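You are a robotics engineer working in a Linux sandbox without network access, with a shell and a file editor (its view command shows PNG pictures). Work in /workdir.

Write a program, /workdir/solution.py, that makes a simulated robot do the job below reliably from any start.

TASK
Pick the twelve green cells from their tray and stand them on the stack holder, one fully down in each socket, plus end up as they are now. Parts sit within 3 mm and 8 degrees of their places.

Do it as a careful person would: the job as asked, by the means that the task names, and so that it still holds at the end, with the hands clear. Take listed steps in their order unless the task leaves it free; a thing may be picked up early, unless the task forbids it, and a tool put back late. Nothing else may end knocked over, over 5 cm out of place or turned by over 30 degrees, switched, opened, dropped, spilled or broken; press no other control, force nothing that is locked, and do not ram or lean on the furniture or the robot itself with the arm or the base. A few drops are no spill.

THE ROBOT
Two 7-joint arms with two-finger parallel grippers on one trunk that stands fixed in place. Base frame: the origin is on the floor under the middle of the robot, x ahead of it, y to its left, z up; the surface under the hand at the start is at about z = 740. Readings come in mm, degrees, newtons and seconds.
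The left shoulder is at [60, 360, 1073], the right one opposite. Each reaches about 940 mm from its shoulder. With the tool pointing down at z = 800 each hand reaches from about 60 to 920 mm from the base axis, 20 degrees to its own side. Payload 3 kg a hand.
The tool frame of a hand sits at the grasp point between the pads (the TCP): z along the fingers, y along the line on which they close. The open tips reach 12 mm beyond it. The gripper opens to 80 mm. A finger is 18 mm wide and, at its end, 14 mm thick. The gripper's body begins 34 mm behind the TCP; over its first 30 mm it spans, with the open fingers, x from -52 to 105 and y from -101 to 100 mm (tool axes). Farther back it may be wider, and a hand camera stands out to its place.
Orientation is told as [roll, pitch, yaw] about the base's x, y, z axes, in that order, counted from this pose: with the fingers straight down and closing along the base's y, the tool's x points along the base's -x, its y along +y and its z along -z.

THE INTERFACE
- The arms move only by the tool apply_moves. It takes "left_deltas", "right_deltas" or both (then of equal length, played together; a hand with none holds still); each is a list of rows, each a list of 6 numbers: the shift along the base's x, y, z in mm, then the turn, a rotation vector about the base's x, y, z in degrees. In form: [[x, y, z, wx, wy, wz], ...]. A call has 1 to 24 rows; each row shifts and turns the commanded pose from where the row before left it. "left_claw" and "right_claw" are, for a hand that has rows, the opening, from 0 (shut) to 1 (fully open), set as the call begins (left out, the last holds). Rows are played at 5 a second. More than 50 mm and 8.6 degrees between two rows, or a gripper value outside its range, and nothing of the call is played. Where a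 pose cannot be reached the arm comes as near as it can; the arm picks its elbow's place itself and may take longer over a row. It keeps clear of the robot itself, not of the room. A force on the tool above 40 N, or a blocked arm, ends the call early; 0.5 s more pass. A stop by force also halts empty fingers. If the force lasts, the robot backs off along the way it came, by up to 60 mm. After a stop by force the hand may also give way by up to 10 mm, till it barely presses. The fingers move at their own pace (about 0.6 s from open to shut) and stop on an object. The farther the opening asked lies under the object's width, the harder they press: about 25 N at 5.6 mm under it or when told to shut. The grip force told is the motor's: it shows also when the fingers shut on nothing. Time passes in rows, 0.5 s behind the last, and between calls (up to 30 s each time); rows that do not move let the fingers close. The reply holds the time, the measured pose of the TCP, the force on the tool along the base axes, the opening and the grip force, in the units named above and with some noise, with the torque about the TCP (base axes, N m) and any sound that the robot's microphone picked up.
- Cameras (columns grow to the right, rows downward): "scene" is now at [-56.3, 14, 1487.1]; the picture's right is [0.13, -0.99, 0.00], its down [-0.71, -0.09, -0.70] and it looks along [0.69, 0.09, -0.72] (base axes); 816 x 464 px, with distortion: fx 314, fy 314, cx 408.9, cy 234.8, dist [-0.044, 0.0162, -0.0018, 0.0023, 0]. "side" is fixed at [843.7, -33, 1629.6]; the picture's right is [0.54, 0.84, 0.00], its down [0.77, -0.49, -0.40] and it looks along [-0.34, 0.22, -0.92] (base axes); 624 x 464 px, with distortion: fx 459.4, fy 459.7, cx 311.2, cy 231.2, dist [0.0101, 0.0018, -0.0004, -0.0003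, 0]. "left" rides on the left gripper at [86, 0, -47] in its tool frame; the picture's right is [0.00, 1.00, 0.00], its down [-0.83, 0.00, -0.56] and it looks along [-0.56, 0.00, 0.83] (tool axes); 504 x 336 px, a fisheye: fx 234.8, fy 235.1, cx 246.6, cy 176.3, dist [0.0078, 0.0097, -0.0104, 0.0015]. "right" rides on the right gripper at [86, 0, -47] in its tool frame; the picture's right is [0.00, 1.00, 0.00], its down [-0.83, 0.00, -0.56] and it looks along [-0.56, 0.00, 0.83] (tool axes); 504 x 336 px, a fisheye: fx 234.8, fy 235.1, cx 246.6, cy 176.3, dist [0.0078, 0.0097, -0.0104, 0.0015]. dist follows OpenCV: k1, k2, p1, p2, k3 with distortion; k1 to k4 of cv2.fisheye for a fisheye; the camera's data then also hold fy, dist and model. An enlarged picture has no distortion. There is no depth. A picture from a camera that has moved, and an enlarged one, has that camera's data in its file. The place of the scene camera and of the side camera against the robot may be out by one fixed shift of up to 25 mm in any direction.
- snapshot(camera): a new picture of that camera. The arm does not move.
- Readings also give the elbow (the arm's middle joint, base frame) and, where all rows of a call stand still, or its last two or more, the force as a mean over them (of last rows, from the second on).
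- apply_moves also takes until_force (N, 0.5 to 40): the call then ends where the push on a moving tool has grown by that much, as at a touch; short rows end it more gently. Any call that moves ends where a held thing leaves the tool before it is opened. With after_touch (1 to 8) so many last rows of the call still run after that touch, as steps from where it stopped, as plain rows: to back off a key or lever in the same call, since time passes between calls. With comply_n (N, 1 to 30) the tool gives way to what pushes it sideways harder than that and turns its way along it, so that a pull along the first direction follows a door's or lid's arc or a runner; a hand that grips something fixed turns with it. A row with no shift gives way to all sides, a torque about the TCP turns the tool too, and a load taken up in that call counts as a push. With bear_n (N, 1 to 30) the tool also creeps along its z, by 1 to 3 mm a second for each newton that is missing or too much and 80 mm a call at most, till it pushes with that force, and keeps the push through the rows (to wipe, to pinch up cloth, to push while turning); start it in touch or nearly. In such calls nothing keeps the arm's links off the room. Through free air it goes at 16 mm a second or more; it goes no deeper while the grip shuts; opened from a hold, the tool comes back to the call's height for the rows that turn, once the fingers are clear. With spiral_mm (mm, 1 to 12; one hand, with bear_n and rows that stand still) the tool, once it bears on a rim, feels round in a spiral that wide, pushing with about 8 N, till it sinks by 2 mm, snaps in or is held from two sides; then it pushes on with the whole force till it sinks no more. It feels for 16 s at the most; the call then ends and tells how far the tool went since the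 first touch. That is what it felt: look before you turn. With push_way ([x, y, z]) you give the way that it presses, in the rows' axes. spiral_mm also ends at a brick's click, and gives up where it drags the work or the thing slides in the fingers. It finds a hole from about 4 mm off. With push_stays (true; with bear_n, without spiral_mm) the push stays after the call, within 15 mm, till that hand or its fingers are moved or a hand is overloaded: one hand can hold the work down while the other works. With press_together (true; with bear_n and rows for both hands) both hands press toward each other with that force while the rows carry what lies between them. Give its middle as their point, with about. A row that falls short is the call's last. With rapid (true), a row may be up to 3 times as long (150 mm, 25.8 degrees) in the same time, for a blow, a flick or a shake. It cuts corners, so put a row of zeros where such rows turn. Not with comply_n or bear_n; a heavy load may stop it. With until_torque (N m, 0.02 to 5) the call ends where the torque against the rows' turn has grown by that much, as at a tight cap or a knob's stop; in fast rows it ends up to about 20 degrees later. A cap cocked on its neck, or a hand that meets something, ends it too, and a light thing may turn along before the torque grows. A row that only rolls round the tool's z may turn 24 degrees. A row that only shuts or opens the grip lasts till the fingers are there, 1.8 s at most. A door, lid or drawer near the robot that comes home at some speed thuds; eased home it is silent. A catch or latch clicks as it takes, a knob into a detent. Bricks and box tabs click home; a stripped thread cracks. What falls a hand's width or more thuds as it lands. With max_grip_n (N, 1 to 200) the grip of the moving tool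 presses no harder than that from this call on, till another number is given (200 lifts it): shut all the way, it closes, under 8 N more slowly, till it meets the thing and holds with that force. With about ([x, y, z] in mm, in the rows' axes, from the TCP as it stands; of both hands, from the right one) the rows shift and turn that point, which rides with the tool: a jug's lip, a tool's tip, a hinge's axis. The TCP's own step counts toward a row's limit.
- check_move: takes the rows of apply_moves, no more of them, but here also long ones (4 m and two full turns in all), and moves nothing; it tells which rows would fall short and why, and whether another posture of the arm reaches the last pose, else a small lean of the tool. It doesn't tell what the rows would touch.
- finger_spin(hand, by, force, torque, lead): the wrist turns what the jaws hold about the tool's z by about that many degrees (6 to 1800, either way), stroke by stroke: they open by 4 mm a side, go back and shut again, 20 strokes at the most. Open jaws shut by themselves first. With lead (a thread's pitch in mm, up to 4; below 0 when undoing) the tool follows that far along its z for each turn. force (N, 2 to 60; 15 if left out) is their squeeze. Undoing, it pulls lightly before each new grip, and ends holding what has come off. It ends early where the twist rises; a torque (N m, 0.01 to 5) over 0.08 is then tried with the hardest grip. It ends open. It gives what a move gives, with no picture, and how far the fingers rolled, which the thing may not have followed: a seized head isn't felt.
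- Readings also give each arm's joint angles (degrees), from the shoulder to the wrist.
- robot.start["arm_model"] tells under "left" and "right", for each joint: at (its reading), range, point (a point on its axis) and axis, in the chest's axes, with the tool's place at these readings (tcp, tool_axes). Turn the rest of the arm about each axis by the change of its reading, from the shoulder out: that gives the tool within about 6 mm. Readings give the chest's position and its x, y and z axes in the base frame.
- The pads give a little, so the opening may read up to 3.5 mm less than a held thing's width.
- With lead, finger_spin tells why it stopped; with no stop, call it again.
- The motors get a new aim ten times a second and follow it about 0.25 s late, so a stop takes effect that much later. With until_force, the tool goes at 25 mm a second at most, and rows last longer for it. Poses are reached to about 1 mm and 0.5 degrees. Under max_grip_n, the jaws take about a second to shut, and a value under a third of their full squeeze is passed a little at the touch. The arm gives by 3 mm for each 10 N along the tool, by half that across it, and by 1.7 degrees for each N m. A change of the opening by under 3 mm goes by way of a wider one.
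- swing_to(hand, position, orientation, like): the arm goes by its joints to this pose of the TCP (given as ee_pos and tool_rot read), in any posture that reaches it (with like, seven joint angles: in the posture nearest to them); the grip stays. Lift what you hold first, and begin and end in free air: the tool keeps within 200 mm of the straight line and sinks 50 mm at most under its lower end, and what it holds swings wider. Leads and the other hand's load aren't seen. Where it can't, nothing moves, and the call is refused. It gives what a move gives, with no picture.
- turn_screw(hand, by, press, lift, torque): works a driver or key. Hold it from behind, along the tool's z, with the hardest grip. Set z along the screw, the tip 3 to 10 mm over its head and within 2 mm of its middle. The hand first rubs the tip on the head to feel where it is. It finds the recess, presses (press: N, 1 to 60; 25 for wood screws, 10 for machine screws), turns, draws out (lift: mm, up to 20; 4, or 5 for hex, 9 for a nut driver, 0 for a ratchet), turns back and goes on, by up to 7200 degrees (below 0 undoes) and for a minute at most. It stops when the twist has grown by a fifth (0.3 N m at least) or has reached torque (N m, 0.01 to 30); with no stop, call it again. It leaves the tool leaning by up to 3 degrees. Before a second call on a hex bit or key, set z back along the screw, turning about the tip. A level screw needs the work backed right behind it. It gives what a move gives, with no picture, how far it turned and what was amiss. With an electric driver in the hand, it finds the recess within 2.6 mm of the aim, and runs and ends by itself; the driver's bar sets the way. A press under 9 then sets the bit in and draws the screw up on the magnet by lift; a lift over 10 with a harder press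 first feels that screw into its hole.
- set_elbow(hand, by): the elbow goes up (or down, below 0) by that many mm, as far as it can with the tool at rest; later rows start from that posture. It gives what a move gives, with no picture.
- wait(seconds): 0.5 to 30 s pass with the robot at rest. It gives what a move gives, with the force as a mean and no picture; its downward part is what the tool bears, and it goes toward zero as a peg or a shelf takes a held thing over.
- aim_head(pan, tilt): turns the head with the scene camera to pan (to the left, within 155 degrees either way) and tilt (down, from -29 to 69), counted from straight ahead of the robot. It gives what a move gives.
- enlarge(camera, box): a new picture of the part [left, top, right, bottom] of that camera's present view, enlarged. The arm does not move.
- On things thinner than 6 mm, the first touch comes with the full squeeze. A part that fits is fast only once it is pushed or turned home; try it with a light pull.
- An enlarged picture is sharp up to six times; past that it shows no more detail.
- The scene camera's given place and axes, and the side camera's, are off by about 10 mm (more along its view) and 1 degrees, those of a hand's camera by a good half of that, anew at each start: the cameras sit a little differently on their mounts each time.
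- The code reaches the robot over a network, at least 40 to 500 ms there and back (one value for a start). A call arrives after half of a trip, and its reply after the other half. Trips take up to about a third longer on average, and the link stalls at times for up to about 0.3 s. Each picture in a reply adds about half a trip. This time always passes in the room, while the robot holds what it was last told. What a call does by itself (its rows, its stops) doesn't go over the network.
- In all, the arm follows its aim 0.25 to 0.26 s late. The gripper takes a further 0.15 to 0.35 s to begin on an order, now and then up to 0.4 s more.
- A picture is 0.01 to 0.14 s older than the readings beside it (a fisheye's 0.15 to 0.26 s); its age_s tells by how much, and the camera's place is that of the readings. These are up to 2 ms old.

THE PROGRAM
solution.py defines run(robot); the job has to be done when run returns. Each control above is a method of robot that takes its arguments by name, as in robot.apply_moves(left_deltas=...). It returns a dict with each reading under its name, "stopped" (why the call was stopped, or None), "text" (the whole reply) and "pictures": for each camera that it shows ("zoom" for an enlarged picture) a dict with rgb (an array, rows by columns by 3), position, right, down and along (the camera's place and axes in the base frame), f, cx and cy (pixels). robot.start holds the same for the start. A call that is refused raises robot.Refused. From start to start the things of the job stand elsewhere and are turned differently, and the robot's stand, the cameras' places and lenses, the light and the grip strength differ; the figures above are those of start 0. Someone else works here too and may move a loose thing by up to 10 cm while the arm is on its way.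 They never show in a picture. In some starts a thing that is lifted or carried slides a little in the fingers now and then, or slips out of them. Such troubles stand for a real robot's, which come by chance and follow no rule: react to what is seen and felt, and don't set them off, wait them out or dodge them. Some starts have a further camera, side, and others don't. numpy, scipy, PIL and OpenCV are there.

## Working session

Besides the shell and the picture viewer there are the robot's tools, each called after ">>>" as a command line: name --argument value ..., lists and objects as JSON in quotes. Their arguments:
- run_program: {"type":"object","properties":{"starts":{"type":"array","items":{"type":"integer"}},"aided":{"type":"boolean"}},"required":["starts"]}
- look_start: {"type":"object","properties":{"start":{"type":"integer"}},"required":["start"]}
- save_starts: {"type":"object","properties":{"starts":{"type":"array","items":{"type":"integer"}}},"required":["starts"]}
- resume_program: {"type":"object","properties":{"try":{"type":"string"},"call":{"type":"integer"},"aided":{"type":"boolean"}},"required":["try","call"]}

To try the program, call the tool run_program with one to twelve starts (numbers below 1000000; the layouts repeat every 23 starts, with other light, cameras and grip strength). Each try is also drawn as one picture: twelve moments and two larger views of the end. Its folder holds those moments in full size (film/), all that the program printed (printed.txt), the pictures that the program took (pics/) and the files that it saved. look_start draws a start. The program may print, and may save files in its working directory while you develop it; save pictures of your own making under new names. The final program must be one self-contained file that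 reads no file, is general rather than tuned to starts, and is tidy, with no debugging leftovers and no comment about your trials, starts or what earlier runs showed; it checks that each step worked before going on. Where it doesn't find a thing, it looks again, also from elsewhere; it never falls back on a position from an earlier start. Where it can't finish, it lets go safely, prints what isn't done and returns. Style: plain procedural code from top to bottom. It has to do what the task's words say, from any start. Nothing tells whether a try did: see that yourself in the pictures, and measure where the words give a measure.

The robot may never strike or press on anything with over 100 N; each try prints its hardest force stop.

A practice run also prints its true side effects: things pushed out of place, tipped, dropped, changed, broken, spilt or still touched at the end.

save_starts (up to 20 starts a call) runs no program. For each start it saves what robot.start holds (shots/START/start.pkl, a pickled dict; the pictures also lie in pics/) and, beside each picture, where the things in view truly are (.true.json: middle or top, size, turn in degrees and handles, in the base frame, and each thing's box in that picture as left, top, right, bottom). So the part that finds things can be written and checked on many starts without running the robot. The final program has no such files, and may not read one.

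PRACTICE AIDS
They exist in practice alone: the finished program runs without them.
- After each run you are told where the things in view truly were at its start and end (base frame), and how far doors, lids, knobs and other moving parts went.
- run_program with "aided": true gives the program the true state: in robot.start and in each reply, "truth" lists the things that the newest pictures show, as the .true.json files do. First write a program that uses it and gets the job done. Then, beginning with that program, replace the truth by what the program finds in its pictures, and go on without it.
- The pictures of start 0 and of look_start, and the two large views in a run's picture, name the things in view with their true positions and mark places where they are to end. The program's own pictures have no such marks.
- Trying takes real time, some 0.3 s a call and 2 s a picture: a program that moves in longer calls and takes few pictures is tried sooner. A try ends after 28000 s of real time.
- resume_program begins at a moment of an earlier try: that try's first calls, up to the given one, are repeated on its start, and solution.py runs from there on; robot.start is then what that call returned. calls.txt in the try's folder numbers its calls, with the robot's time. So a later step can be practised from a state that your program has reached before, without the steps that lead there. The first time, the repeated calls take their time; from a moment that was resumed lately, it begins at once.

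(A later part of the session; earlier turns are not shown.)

View /workdir/pics/m.png

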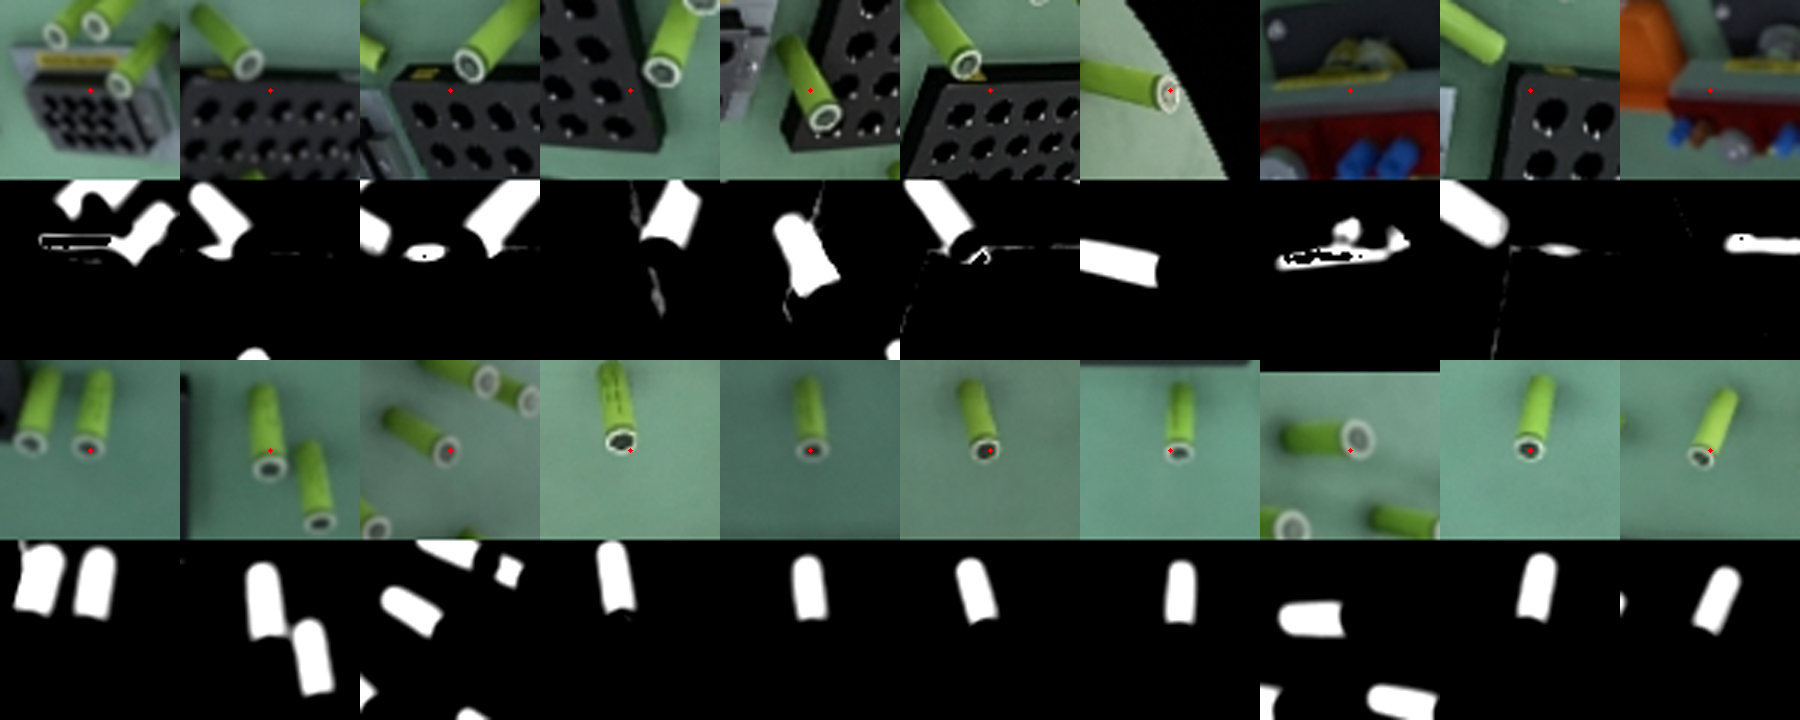

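```bash
cd /workdir; ls; ls runs; for f in src/*.py; do echo "=== $f"; cat $f; done
```

```text
ba1.py
devlib.py
e1.py
e2.py
e3.py
e4.py
load.py
mont.py
pics
runs
shots
solution.py
src
start0
summ.py
t1.py
t2.py
t3.py
003_start0
004_start16
005_start0
006_start0
007_start0
009_start16
=== src/a_head.py
"""Stand the twelve green cells, plus end up, in the sockets of the stack holder.

The sockets lie so close together that no finger fits between two cells. Each
cell is therefore held by its top few millimetres, felt into its socket and let
go just before the fingertips meet its neighbours. Cells that the inserting
hand cannot take from straight above (far away, or lying) are first stood on a
free spot of the table. Lengths are in mm, angles in degrees, forces in N.
"""
from types import SimpleNamespace

import cv2
import numpy as np
from scipy.ndimage import gaussian_filter1d, map_coordinates
from scipy.optimize import least_squares
from scipy.spatial.transform import Rotation

# The parts.
CELL_RADIUS = 9.0
CELL_LENGTH = 65.0
SOCKET_RADIUS = 9.5
SOCKET_DEPTH = 14.0
HOLDER_HEIGHT = 30.0
SOCKETS = np.array([[18.0 * row, 20.5 * (place - (1.75 if row == 0 else 1.25)), 0.0]
                    for row in (-1, 0, 1) for place in range(4)])
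TABLE_GUESS = 740.0

# The robot.
SIDE = {"left": 1, "right": -1}
TOOL_DOWN = np.diag([-1.0, 1.0, -1.0])
UP = np.array([0.0, 0.0, 1.0])
TIP = 12.3
FULL_OPENING = 80.0
=== src/b_camera.py


# ---------------------------------------------------------------- geometry

def unit(vector):
    return vector / np.linalg.norm(vector, axis=-1, keepdims=True)


def heading(angle):
    """Level unit vectors at these angles from the base's x."""
    angle = np.radians(angle)
    return np.stack([np.cos(angle), np.sin(angle), 0 * angle], -1)


def bearing(vector):
    return np.degrees(np.arctan2(vector[1], vector[0]))


def gap(a, b):
    """Distance as seen from above."""
    return np.linalg.norm(np.asarray(a)[..., :2] - np.asarray(b)[..., :2], axis=-1)


def tool_axes(angles):
    return Rotation.from_euler("xyz", angles, degrees=True).as_matrix() @ TOOL_DOWN


def socket_places(holder):
    """Middles of the socket mouths, for a holder given as x, y, z, yaw."""
    return holder[:3] + Rotation.from_euler("z", holder[3], degrees=True).apply(SOCKETS)


# ---------------------------------------------------------------- pictures

def make_view(picture, hand, position, angles):
    """A hand camera's picture, its colour cues and the tool pose it was taken from."""
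    rgb = np.asarray(picture["rgb"], np.float32)
    red, green, blue = cv2.split(cv2.GaussianBlur(rgb, (0, 0), 0.6) + 8)
    yellowness, redness = 1 - blue / green, red / green
    greenish = (redness < 0.88) & (yellowness < 0.35) & (green > 50)
    mat = [np.median(cue[greenish]) if greenish.mean() > 0.03 else usual
           for cue, usual in ((yellowness, 0.15), (redness, 0.75))]
    return SimpleNamespace(
        hand=hand, tcp=np.array(position), axes=tool_axes(angles),
        focal=np.array([picture["f"], picture.get("fy", picture["f"])]),
        centre=np.array([picture["cx"], picture["cy"]]),
        fisheye=picture["dist"] if picture.get("model") == "fisheye" else None,
        light=np.log(green), white=np.log(blue),
        lime=np.clip((yellowness - mat[0] - 0.08) / 0.25, 0, 1) * (redness < 1.33 * mat[1]),
        bare=(abs(yellowness - mat[0]) < 0.13) & (abs(redness - mat[1]) < 0.1) & (green > 40))


def place_camera(view, mount):
    """Give a view its camera's place and axes, from the camera's mount on the tool."""
    view.eye = view.tcp + view.axes @ mount[0]
    view.look = view.axes @ mount[1]
    return view


def fisheye_stretch(view, angle):
    return 1 + sum(k * angle ** (2 * n + 2) for n, k in enumerate(view.fisheye))


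def project(view, points):
    local = (points - view.eye) @ view.look
    if view.fisheye is None:
        flat = local[..., :2] / np.maximum(local[..., 2:], 1e-3)
    else:
        radius = np.linalg.norm(local[..., :2], axis=-1, keepdims=True) + 1e-9
        angle = np.minimum(np.arctan2(radius, local[..., 2:]), 1.4)
        flat = local[..., :2] / radius * angle * fisheye_stretch(view, angle)
    return view.centre + view.focal * flat


def sample(view, image, points, outside=np.nan):
    """Values of one of the view's cue images where these points of the room show."""
    pixels = project(view, points)
    return map_coordinates(np.asarray(image, np.float32), [pixels[..., 1], pixels[..., 0]],
                           order=1, cval=outside)


def level_grid(middle, half, step, z):
    """Points of a level square; the first index runs along x, the second along y."""
    span = np.arange(-half, half + step / 2, step)
    x, y = np.meshgrid(middle[0] + span, middle[1] + span, indexing="ij")
    return np.dstack([x, y, np.full_like(x, z)])


def in_clear_view(view, points, slant=50):
    """Which points show well: not too slanted, off the picture's edge, not behind a finger."""
    ray = points - view.eye
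    along_tool = ray @ view.axes
    pixels = project(view, points)
    size = np.array(view.light.shape[::-1])
    return ((gap(points, view.eye) < -ray[..., 2] * np.tan(np.radians(slant)))
            & (-along_tool[..., 0] < 1.05 * along_tool[..., 2])
            & (abs(pixels - size / 2) < size / 2 - 22).all(-1))


def find_edges(view, image, starts, ways, reach, least):
    """Sharpest fall of a cue along short lines through starts.

    Gives the sight lines to the edges, in the camera's axes, and which lines had one."""
    steps = np.linspace(-reach, reach, 61)
    profile = sample(view, image, starts[:, None] + steps[:, None] * ways[:, None])
    seen = np.isfinite(profile).all(1)
    spacing = steps[1] - steps[0]
    fall = -gaussian_filter1d(np.nan_to_num(profile), 0.3 / spacing, axis=1, order=1) / spacing
    best = fall[:, 1:-1].argmax(1) + 1
    before, peak, after = (fall[np.arange(len(best)), best + k] for k in (-1, 0, 1))
    found = seen & (peak > least) & (peak >= before) & (peak >= after)
    offset = steps[best] + spacing * (after - before) / (2 * (2 * peak - before - after) + 1e-9)
    edges = starts + offset[:, None] * ways
    return unit((edges[found] - view.eye) @ view.look), found


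def off_centre(view, sights, centre, normal):
    """How far from a circle's centre sight lines meet the circle's plane."""
    rays = sights @ view.look.T
    length = ((centre - view.eye) @ normal) / (rays @ normal)
    return np.linalg.norm(view.eye + rays * length[:, None] - centre, axis=1)
=== src/c_holder.py


# ---------------------------------------------------------------- seeing the holder

def match_holder(view, middle, half, step, z, yaws):
    """Best match of the socket pattern near a place: its score and x, y, z, yaw."""
    grid = level_grid(middle, half, step, z)
    image = np.exp(sample(view, view.light, grid, outside=4.5) / 2)
    patch = level_grid((0, 0), 54, step, 0)
    rim = len(patch) // 2
    best = (-1.0, None)
    for yaw in yaws:
        holes = gap(patch[:, :, None], socket_places(np.array([0, 0, 0, yaw]))).min(2)
        face = (abs(patch @ heading(yaw)) < 30) & (abs(patch @ heading(yaw + 90)) < 48)
        pattern = np.clip((holes - SOCKET_RADIUS) / 3 + 0.5, 0, 1)
        pattern = (face * (pattern - pattern[face].mean())).astype(np.float32)
        weight = (face / face.sum()).astype(np.float32)
        mean, square, product = (cv2.matchTemplate(a, b, cv2.TM_CCORR) for a, b in
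                                 ((image, weight), (image ** 2, weight), (image, pattern)))
        spread = np.sqrt(np.maximum(square - mean ** 2, 0) + 0.3)
        score = product / (spread * face.sum() * pattern[face].std())
        i, j = np.unravel_index(score.argmax(), score.shape)
        if score[i, j] > best[0]:
            best = (score[i, j], np.r_[grid[i + rim, j + rim], yaw])
    return best


def socket_edges(view, holder, reach):
    """Sight lines to the rims of the sockets, and the socket that each belongs to."""
    index = np.repeat(np.arange(len(SOCKETS)), 24)
    ways = heading(np.arange(len(index)) * 15.0)
    starts = socket_places(holder)[index] + SOCKET_RADIUS * ways
    sights, found = find_edges(view, -view.light, starts, ways, reach, 0.4)
    return sights, index[found]


def shifted_mount(mount, change):
    turn = Rotation.from_rotvec(change[3:6], degrees=True).as_matrix()
    return mount[0] + change[:3], turn @ mount[1]


def fit_mount(views, mount, holder, holder_known):
    """Fit the camera's mount, and the holder's pose unless known, to the socket rims.

    Gives both and the share of all rim points that agree with them."""
    def unpack(x):
        return shifted_mount(mount, x), holder + x[6:10]

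    def misfit(x):
        trial_mount, trial_holder = unpack(x)
        places = socket_places(trial_holder)
        errors = [off_centre(place_camera(view, trial_mount), sights, places[index], UP)
                  - SOCKET_RADIUS - x[10] for view, (sights, index) in zip(views, edges)]
        return np.concatenate(errors + [x * stiffness])

    stiffness = np.array([0.01] * 3 + [0.1] * 3 + [100 if holder_known else 0.001] * 4 + [1])
    edges = [socket_edges(place_camera(view, mount), view.holder, 3.0) for view in views]
    x = np.zeros(11)
    for loss, scale in (("soft_l1", 1.0), ("cauchy", 0.2), ("cauchy", 0.2)):
        x = least_squares(misfit, x, loss=loss, f_scale=scale).x
        new_mount, new_holder = unpack(x)
        edges = [socket_edges(place_camera(view, new_mount), new_holder, 1.5) for view in views]
    agreeing = np.sum(abs(misfit(x)[:-len(x)]) < 0.5) / (len(views) * len(SOCKETS) * 24)
    return new_mount, new_holder, agreeing
=== src/d_cells.py


# ---------------------------------------------------------------- seeing the cells

def make_cell(top, axis=UP):
    """A cell: the middle of its plus end, and the unit vector from minus to plus."""
    return SimpleNamespace(top=np.array(top, float), axis=np.array(axis, float), tries=0)


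def middle_of(cell):
    return cell.top - cell.axis * CELL_LENGTH / 2


def is_standing(cell):
    return cell.axis[2] > 0.9


def cross_axes(axis):
    first = unit(np.cross(axis, UP if abs(axis[2]) < 0.7 else heading(0)))
    return first, np.cross(axis, first)


def circle_ways(axis, count):
    """Unit vectors all round an axis."""
    return heading(np.arange(count) * 360 / count)[:, :2] @ np.array(cross_axes(axis))


def outline_mask(view, cells, margin):
    """The pixels that these cells cover."""
    mask = np.zeros(view.light.shape, np.uint8)
    for cell in cells:
        ring = circle_ways(cell.axis, 16) * (CELL_RADIUS + margin)
        ends = [cell.top + cell.axis * margin + ring,
                cell.top - cell.axis * (CELL_LENGTH + margin) + ring]
        pixels = project(view, np.vstack(ends)).clip(-2000, 2000).round().astype(np.int32)
        cv2.fillConvexPoly(mask, cv2.convexHull(pixels), 1)
    return mask


def flank_lime(view, top):
    """How green the side of a cell standing under this top looks, or None if it can't show."""
    toward = bearing(view.eye - top)
    if gap(view.eye, top) < 14 + 0.06 * (view.eye[2] - top[2]):
        return None
    ways = heading(toward + np.array([-25.0, 0.0, 25.0]))
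    points = top + CELL_RADIUS * ways[:, None] - np.linspace(18, 42, 5)[:, None] * UP
    shown = sample(view, view.lime, points)
    return np.nanmean(shown) if np.isfinite(shown).any() else None


def find_standing(view, table):
    """Standing cells, found by the white ring on their plus end and their green side."""
    z = table + CELL_LENGTH
    half = min(1.5 * (view.eye[2] - z), 360)
    grid = level_grid(view.eye, round(half), 1.0, z)
    image = sample(view, view.white, grid, outside=0.0)
    rises = []
    for way in heading(np.arange(12) * 30.0):
        ring, beyond = (cv2.warpAffine(image, np.float32([[1, 0, -r * way[1]], [0, 1, -r * way[0]]]),
                                       image.shape) for r in (7.8, 12.0))
        rises.append(np.clip(ring - beyond, -0.3, 0.4))
    score = np.mean(rises, 0) - 0.5 * np.std(rises, 0)
    peaks = (score == cv2.dilate(score, np.ones((15, 15)))) & (score > 0.1)
    cells = []
    for i, j in sorted(np.argwhere(peaks), key=lambda at: -score[at[0], at[1]]):
        top = grid[i, j]
        if not in_clear_view(view, top, 56) or any(gap(top, cell.top) < 16 for cell in cells):
            continue
        lime = flank_lime(view, top)
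        if score[i, j] > 0.25 if lime is None else lime > 0.4:
            cells.append(make_cell(top))
    return cells


def lying_pattern(patch, angle):
    """Weights that add up green on a lying cell and take off green around it."""
    along, across = abs(patch @ heading(angle)), abs(patch @ heading(angle + 90))
    inside = np.clip(np.minimum(CELL_LENGTH / 2 - along, CELL_RADIUS - across) / 2 + 0.5, 0, 1)
    around = (along < CELL_LENGTH / 2 + 8) & (across < CELL_RADIUS + 8)
    return ((inside - 0.3 * around * (1 - inside)) / inside.sum()).astype(np.float32)


def find_lying(view, table, standing):
    """Lying cells, found in the green that no standing cell explains; either end may be plus."""
    z = table + CELL_RADIUS
    grid = level_grid(view.eye, round(min(1.5 * (view.eye[2] - z), 440)), 2.0, z)
    image = sample(view, view.lime * (1 - outline_mask(view, standing, 2.5)), grid, outside=0.0)
    patch = level_grid((0, 0), 46, 2.0, 0)
    angles = np.arange(0, 180, 7.5)
    cells = []
    while cv2.blur(image, (7, 7)).max() > 0.5:
        scores = np.array([cv2.filter2D(image, -1, lying_pattern(patch, a)) for a in angles])
        k, i, j = np.unravel_index(scores.argmax(), scores.shape)
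        if scores[k, i, j] < 0.4:
            break
        middle, axis = grid[i, j], heading(angles[k])
        image[(abs((grid - middle) @ axis) < 42)
              & (abs((grid - middle) @ np.cross(UP, axis)) < 13)] = 0
        if in_clear_view(view, middle, 48):
            cells.append(make_cell(middle + axis * CELL_LENGTH / 2, axis))
    return cells
```

```bash
cd /workdir; cat devlib.py load.py t2.py t3.py mont.py; cat e4.py
```

```text
import numpy as np, pickle, cv2
from scipy.spatial.transform import Rotation as R
R0=np.diag([-1.,1.,-1.])
def rotm(rpy): return R.from_euler('xyz',rpy,degrees=True).as_matrix()
def project(c,P):
    P=np.asarray(P,float)
    q=(P-c['position'])@np.array([c['right'],c['down'],c['along']]).T
    x,y,z=q[...,0],q[...,1],q[...,2]
    m=c.get('model')
    if m=='fisheye':
        r=np.hypot(x,y)+1e-9; t=np.arctan2(r,z); k=c['dist']
        s=t*(1+k[0]*t**2+k[1]*t**4+k[2]*t**6+k[3]*t**8)/r
        u,v=x*s,y*s
    else:
        u,v=x/z,y/z
        if m=='radial':
            k=c['dist'];r2=u*u+v*v;s=1+k[0]*r2+k[1]*r2**2+k[4]*r2**3
            u,v=u*s+2*k[2]*u*v+k[3]*(r2+2*u*u),v*s+k[2]*(r2+2*v*v)+2*k[3]*u*v
    return np.stack([c['cx']+c['f']*u,c['cy']+c.get('fy',c['f'])*v],-1)
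class Dev:
    def __init__(s,robot):
        s.r=robot;s.o=robot.start;s.log=[]
    def pos(s,h): return np.array(s.o[h+'_ee_pos'])
    def rot(s,h): return R.from_euler('xyz',s.o[h+'_tool_rot'],degrees=True)
    def go(s,h,p,rpy=(0,0,0),claw=None,step=35,still=2,**k):
        r=R.from_euler('xyz',rpy,degrees=True)
        d=np.array(p,float)-s.pos(h); w=(r*s.rot(h).inv()).as_rotvec(degrees=True)
        n=int(max(np.ceil(np.linalg.norm(d)/step),np.ceil(np.linalg.norm(w)/8),1))
        rows=[list(d/n)+list(w/n)]*n+[[0]*6]*still
        while rows:
            kw={h+'_deltas':rows[:24]};rows=rows[24:]
            if claw is not None: kw[h+'_claw']=claw
            s.o=s.r.apply_moves(**kw,**k)
            if s.o['stopped']: break
        o=s.o
        print('go',h,np.round(p,1),rpy,'->',o[h+'_ee_pos'],o[h+'_tool_rot'],'F',o.get(h+'_mean force',o[h+'_wrist_force']),'w',o[h+'_width'],o[h+'_finger_force'],o['stopped'],'t',o['time_s'])
        return o
    def snap(s,h,tag=None):
        o=s.r.snapshot(camera=h); p=o['pictures'][h]
        s.log.append(dict(tag=tag,pic=p,pos=s.pos(h) if h in('left','right') else None,rot=s.o.get(h+'_tool_rot'),truth=o.get('truth')));return p
    def zoom(s,h,box,tag=None):
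        o=s.r.enlarge(camera=h,box=[int(b) for b in box]); p=o['pictures']['zoom']
        s.log.append(dict(tag=tag,pic=p,box=box,pos=s.pos(h) if h in('left','right') else None,rot=s.o.get(h+'_tool_rot'),truth=o.get('truth')));return p
    def save(s): pickle.dump(s.log,open('log.pkl','wb'))
import glob,pickle,json,numpy as np
np.set_printoptions(suppress=True,precision=2,linewidth=170)
exec(''.join(open(f).read() for f in sorted(glob.glob('/workdir/src/[a-y]_*.py'))))
def start_view(st,h):
    c=st['pictures'][h];v=make_view(c,h,st[h+'_ee_pos'],st[h+'_tool_rot'])
    m=(v.axes.T@(c['position']-v.tcp),v.axes.T@np.array([c['right'],c['down'],c['along']]).T)
    return place_camera(v,m),m
def truth(s):
    th={}
    for f in glob.glob(f'/workdir/shots/{s}/pics/*.true.json'):
        for t in json.load(open(f))['things']: th[(t['name'],tuple(t['centre']))]=t
    return list(th.values())
exec(open('load.py').read())
import time
tot=miss=fp=0
for s in sorted(int(p.split('/')[1]) for p in glob.glob('shots/*')):
    st=pickle.load(open(f'shots/{s}/start.pkl','rb'));T=truth(s)
    C=np.array([t['centre'] for t in T if t['name']=='battery cell'])
    ref=[np.array(t['centre'])+([0,-210,0] if t['name']=='cell tray' else [-30,200,0]) for t in T if t['name']=='cell tray' or (t['name']=='suction cup' and t['centre'][2]==770)]
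    for h in SIDE:
        v,m=start_view(st,h)
        t0=time.time();sc,H=match_holder(v,v.eye+[150,0,0],360,2.0,770,np.arange(0,360,10));t1=time.time()
        S=find_standing(v,740);t2=time.time();L=find_lying(v,740,S);t3=time.time()
        vis=[c for c in C if c[2]>760 and in_clear_view(v,c+[0,0,33])]
        ms=[c[:2] for c in vis if not any(gap(c,k.top)<22 for k in S)]
        f=[k.top[:2] for k in S if gap(C,k.top).min()>22]
        tot+=len(vis);miss+=len(ms);fp+=len(f)
        he=gap(H,ref[0]) if ref else -1
        if ms or f or L or (he>25 and (sc>.5 or in_clear_view(v,ref[0]))) or s<3: print(s,h,'holder %.2f err %.0f yaw %d'%(sc,he,H[3]),in_clear_view(v,ref[0]) if ref else '','n',len(S),'miss',ms,'fp',f,'lying',[(middle_of(k)[:2],bearing(k.axis).round()) for k in L],'t %.1f %.1f %.1f'%(t1-t0,t2-t1,t3-t2))
print(tot,miss,fp)
exec(open('load.py').read())
from mont import mont
ims=[]
for s,h,xy in[(5,'left',(634,-75)),(15,'right',(588,-127)),(16,'left',(591,-27)),(16,'left',(663,99)),(18,'right',(668,16)),(19,'right',(591,-161)),(20,'right',(458,-46)),(23,'right',(697,-367)),(39,'right',(613,-128)),(4,'right',(713,-534)),
 (0,'left',(722,342)),(1,'left',(684,89)),(4,'right',(514,86)),(5,'right',(823,-95)),(7,'right',(862,-211)),(16,'right',(827,-133)),(25,'left',(800,97)),(31,'right',(497,8)),(42,'left',(829,-24)),(21,'left',(860,-19))]:
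    st=pickle.load(open(f'shots/{s}/start.pkl','rb'));v,m=start_view(st,h)
    u=project(v,np.array([*xy,805.])).round().astype(int)
    rgb=np.pad(st['pictures'][h]['rgb'],((30,30),(30,30),(0,0)))[u[1]:u[1]+60,u[0]:u[0]+60]
    li=np.pad((v.lime*255).astype(np.uint8),30)[u[1]:u[1]+60,u[0]:u[0]+60]
    im=cv2.resize(np.vstack([rgb,np.dstack([li]*3)]),None,fx=3,fy=3,interpolation=cv2.INTER_CUBIC);cv2.circle(im,(90,90),2,(255,0,0),-1);ims.append(im)
mont(ims,'pics/m.png',10)
import sys
from PIL import Image, ImageDraw
def mont(files,out,cols=3,scale=1.0,label=True):
    ims=[Image.open(f).convert('RGB') if isinstance(f,str) else Image.fromarray(f) for f in files]
    ims=[i.resize((int(i.width*scale),int(i.height*scale)),Image.LANCZOS) if scale!=1 else i for i in ims]
    w=max(i.width for i in ims);h=max(i.height for i in ims)
    rows=(len(ims)+cols-1)//cols
    M=Image.new('RGB',(w*cols,h*rows))
    for k,i in enumerate(ims):
        if label and isinstance(files[k],str): ImageDraw.Draw(i).text((3,3),files[k].split('/')[-1],fill=(255,255,0))
        M.paste(i,((k%cols)*w,(k//cols)*h))
    M.save(out)
if __name__=='__main__':
    mont(sys.argv[4:],sys.argv[1],int(sys.argv[2]),float(sys.argv[3]))
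def run(robot):
    d=Dev(robot)
    d.go('left',[400,480,1050])
    C=np.array([593,-152,749.])
    def zm(P,r,tag):
        p=d.snap('right','full');uv=project(p,P);d.zoom('right',[uv[0]-r,uv[1]-r,uv[0]+r,uv[1]+r],tag)
    for yaw in(61,-30,150,241):
        if yaw==241: d.go('right',[593,-152,880],(0,0,200))
        else: d.go('right',[593,-152,880],(0,0,yaw),claw=.45)
        if yaw==241: d.go('right',[593,-152,880],(0,0,225))
        zm(C,60,'lying')
    d.go('right',[593,-152,900],(0,0,100))
    d.go('right',[500,-330,900],(0,0,0))
    for kw in[dict(right_deltas=[[0,0,0,0,72,0],[0,0,-105,0,0,0]]),dict(right_deltas=[[500,0,0,0,0,0],[0,0,-105,0,0,0]]),dict(right_deltas=[[0,0,0,0,0,-170]])]:
        o=robot.check_move(**kw);print({k:v for k,v in o.items()})
    d.go('right',[430,-330,900],(0,72,0));print(d.o['text'])
    d.snap('scene');d.snap('side')
    d.go('right',[430,-330,800],(0,72,0),until_force=4);print(d.o['text'])
    d.snap('scene');d.snap('side')
    d.go('right',[430,-330,900],(0,72,0))
    d.go('right',[560,-50,950],(0,0,0))
    d.go('left',[560,330,1000],(0,0,-90))
    d.go('right',[560,-50,950],(0,0,90))
    d.go('left',[560,280,1000],(0,-60,-90))
    p=d.snap('left')
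    d.go('right',[560,-50,950],(0,0,0))
    p=d.snap('left')
    d.save()
```

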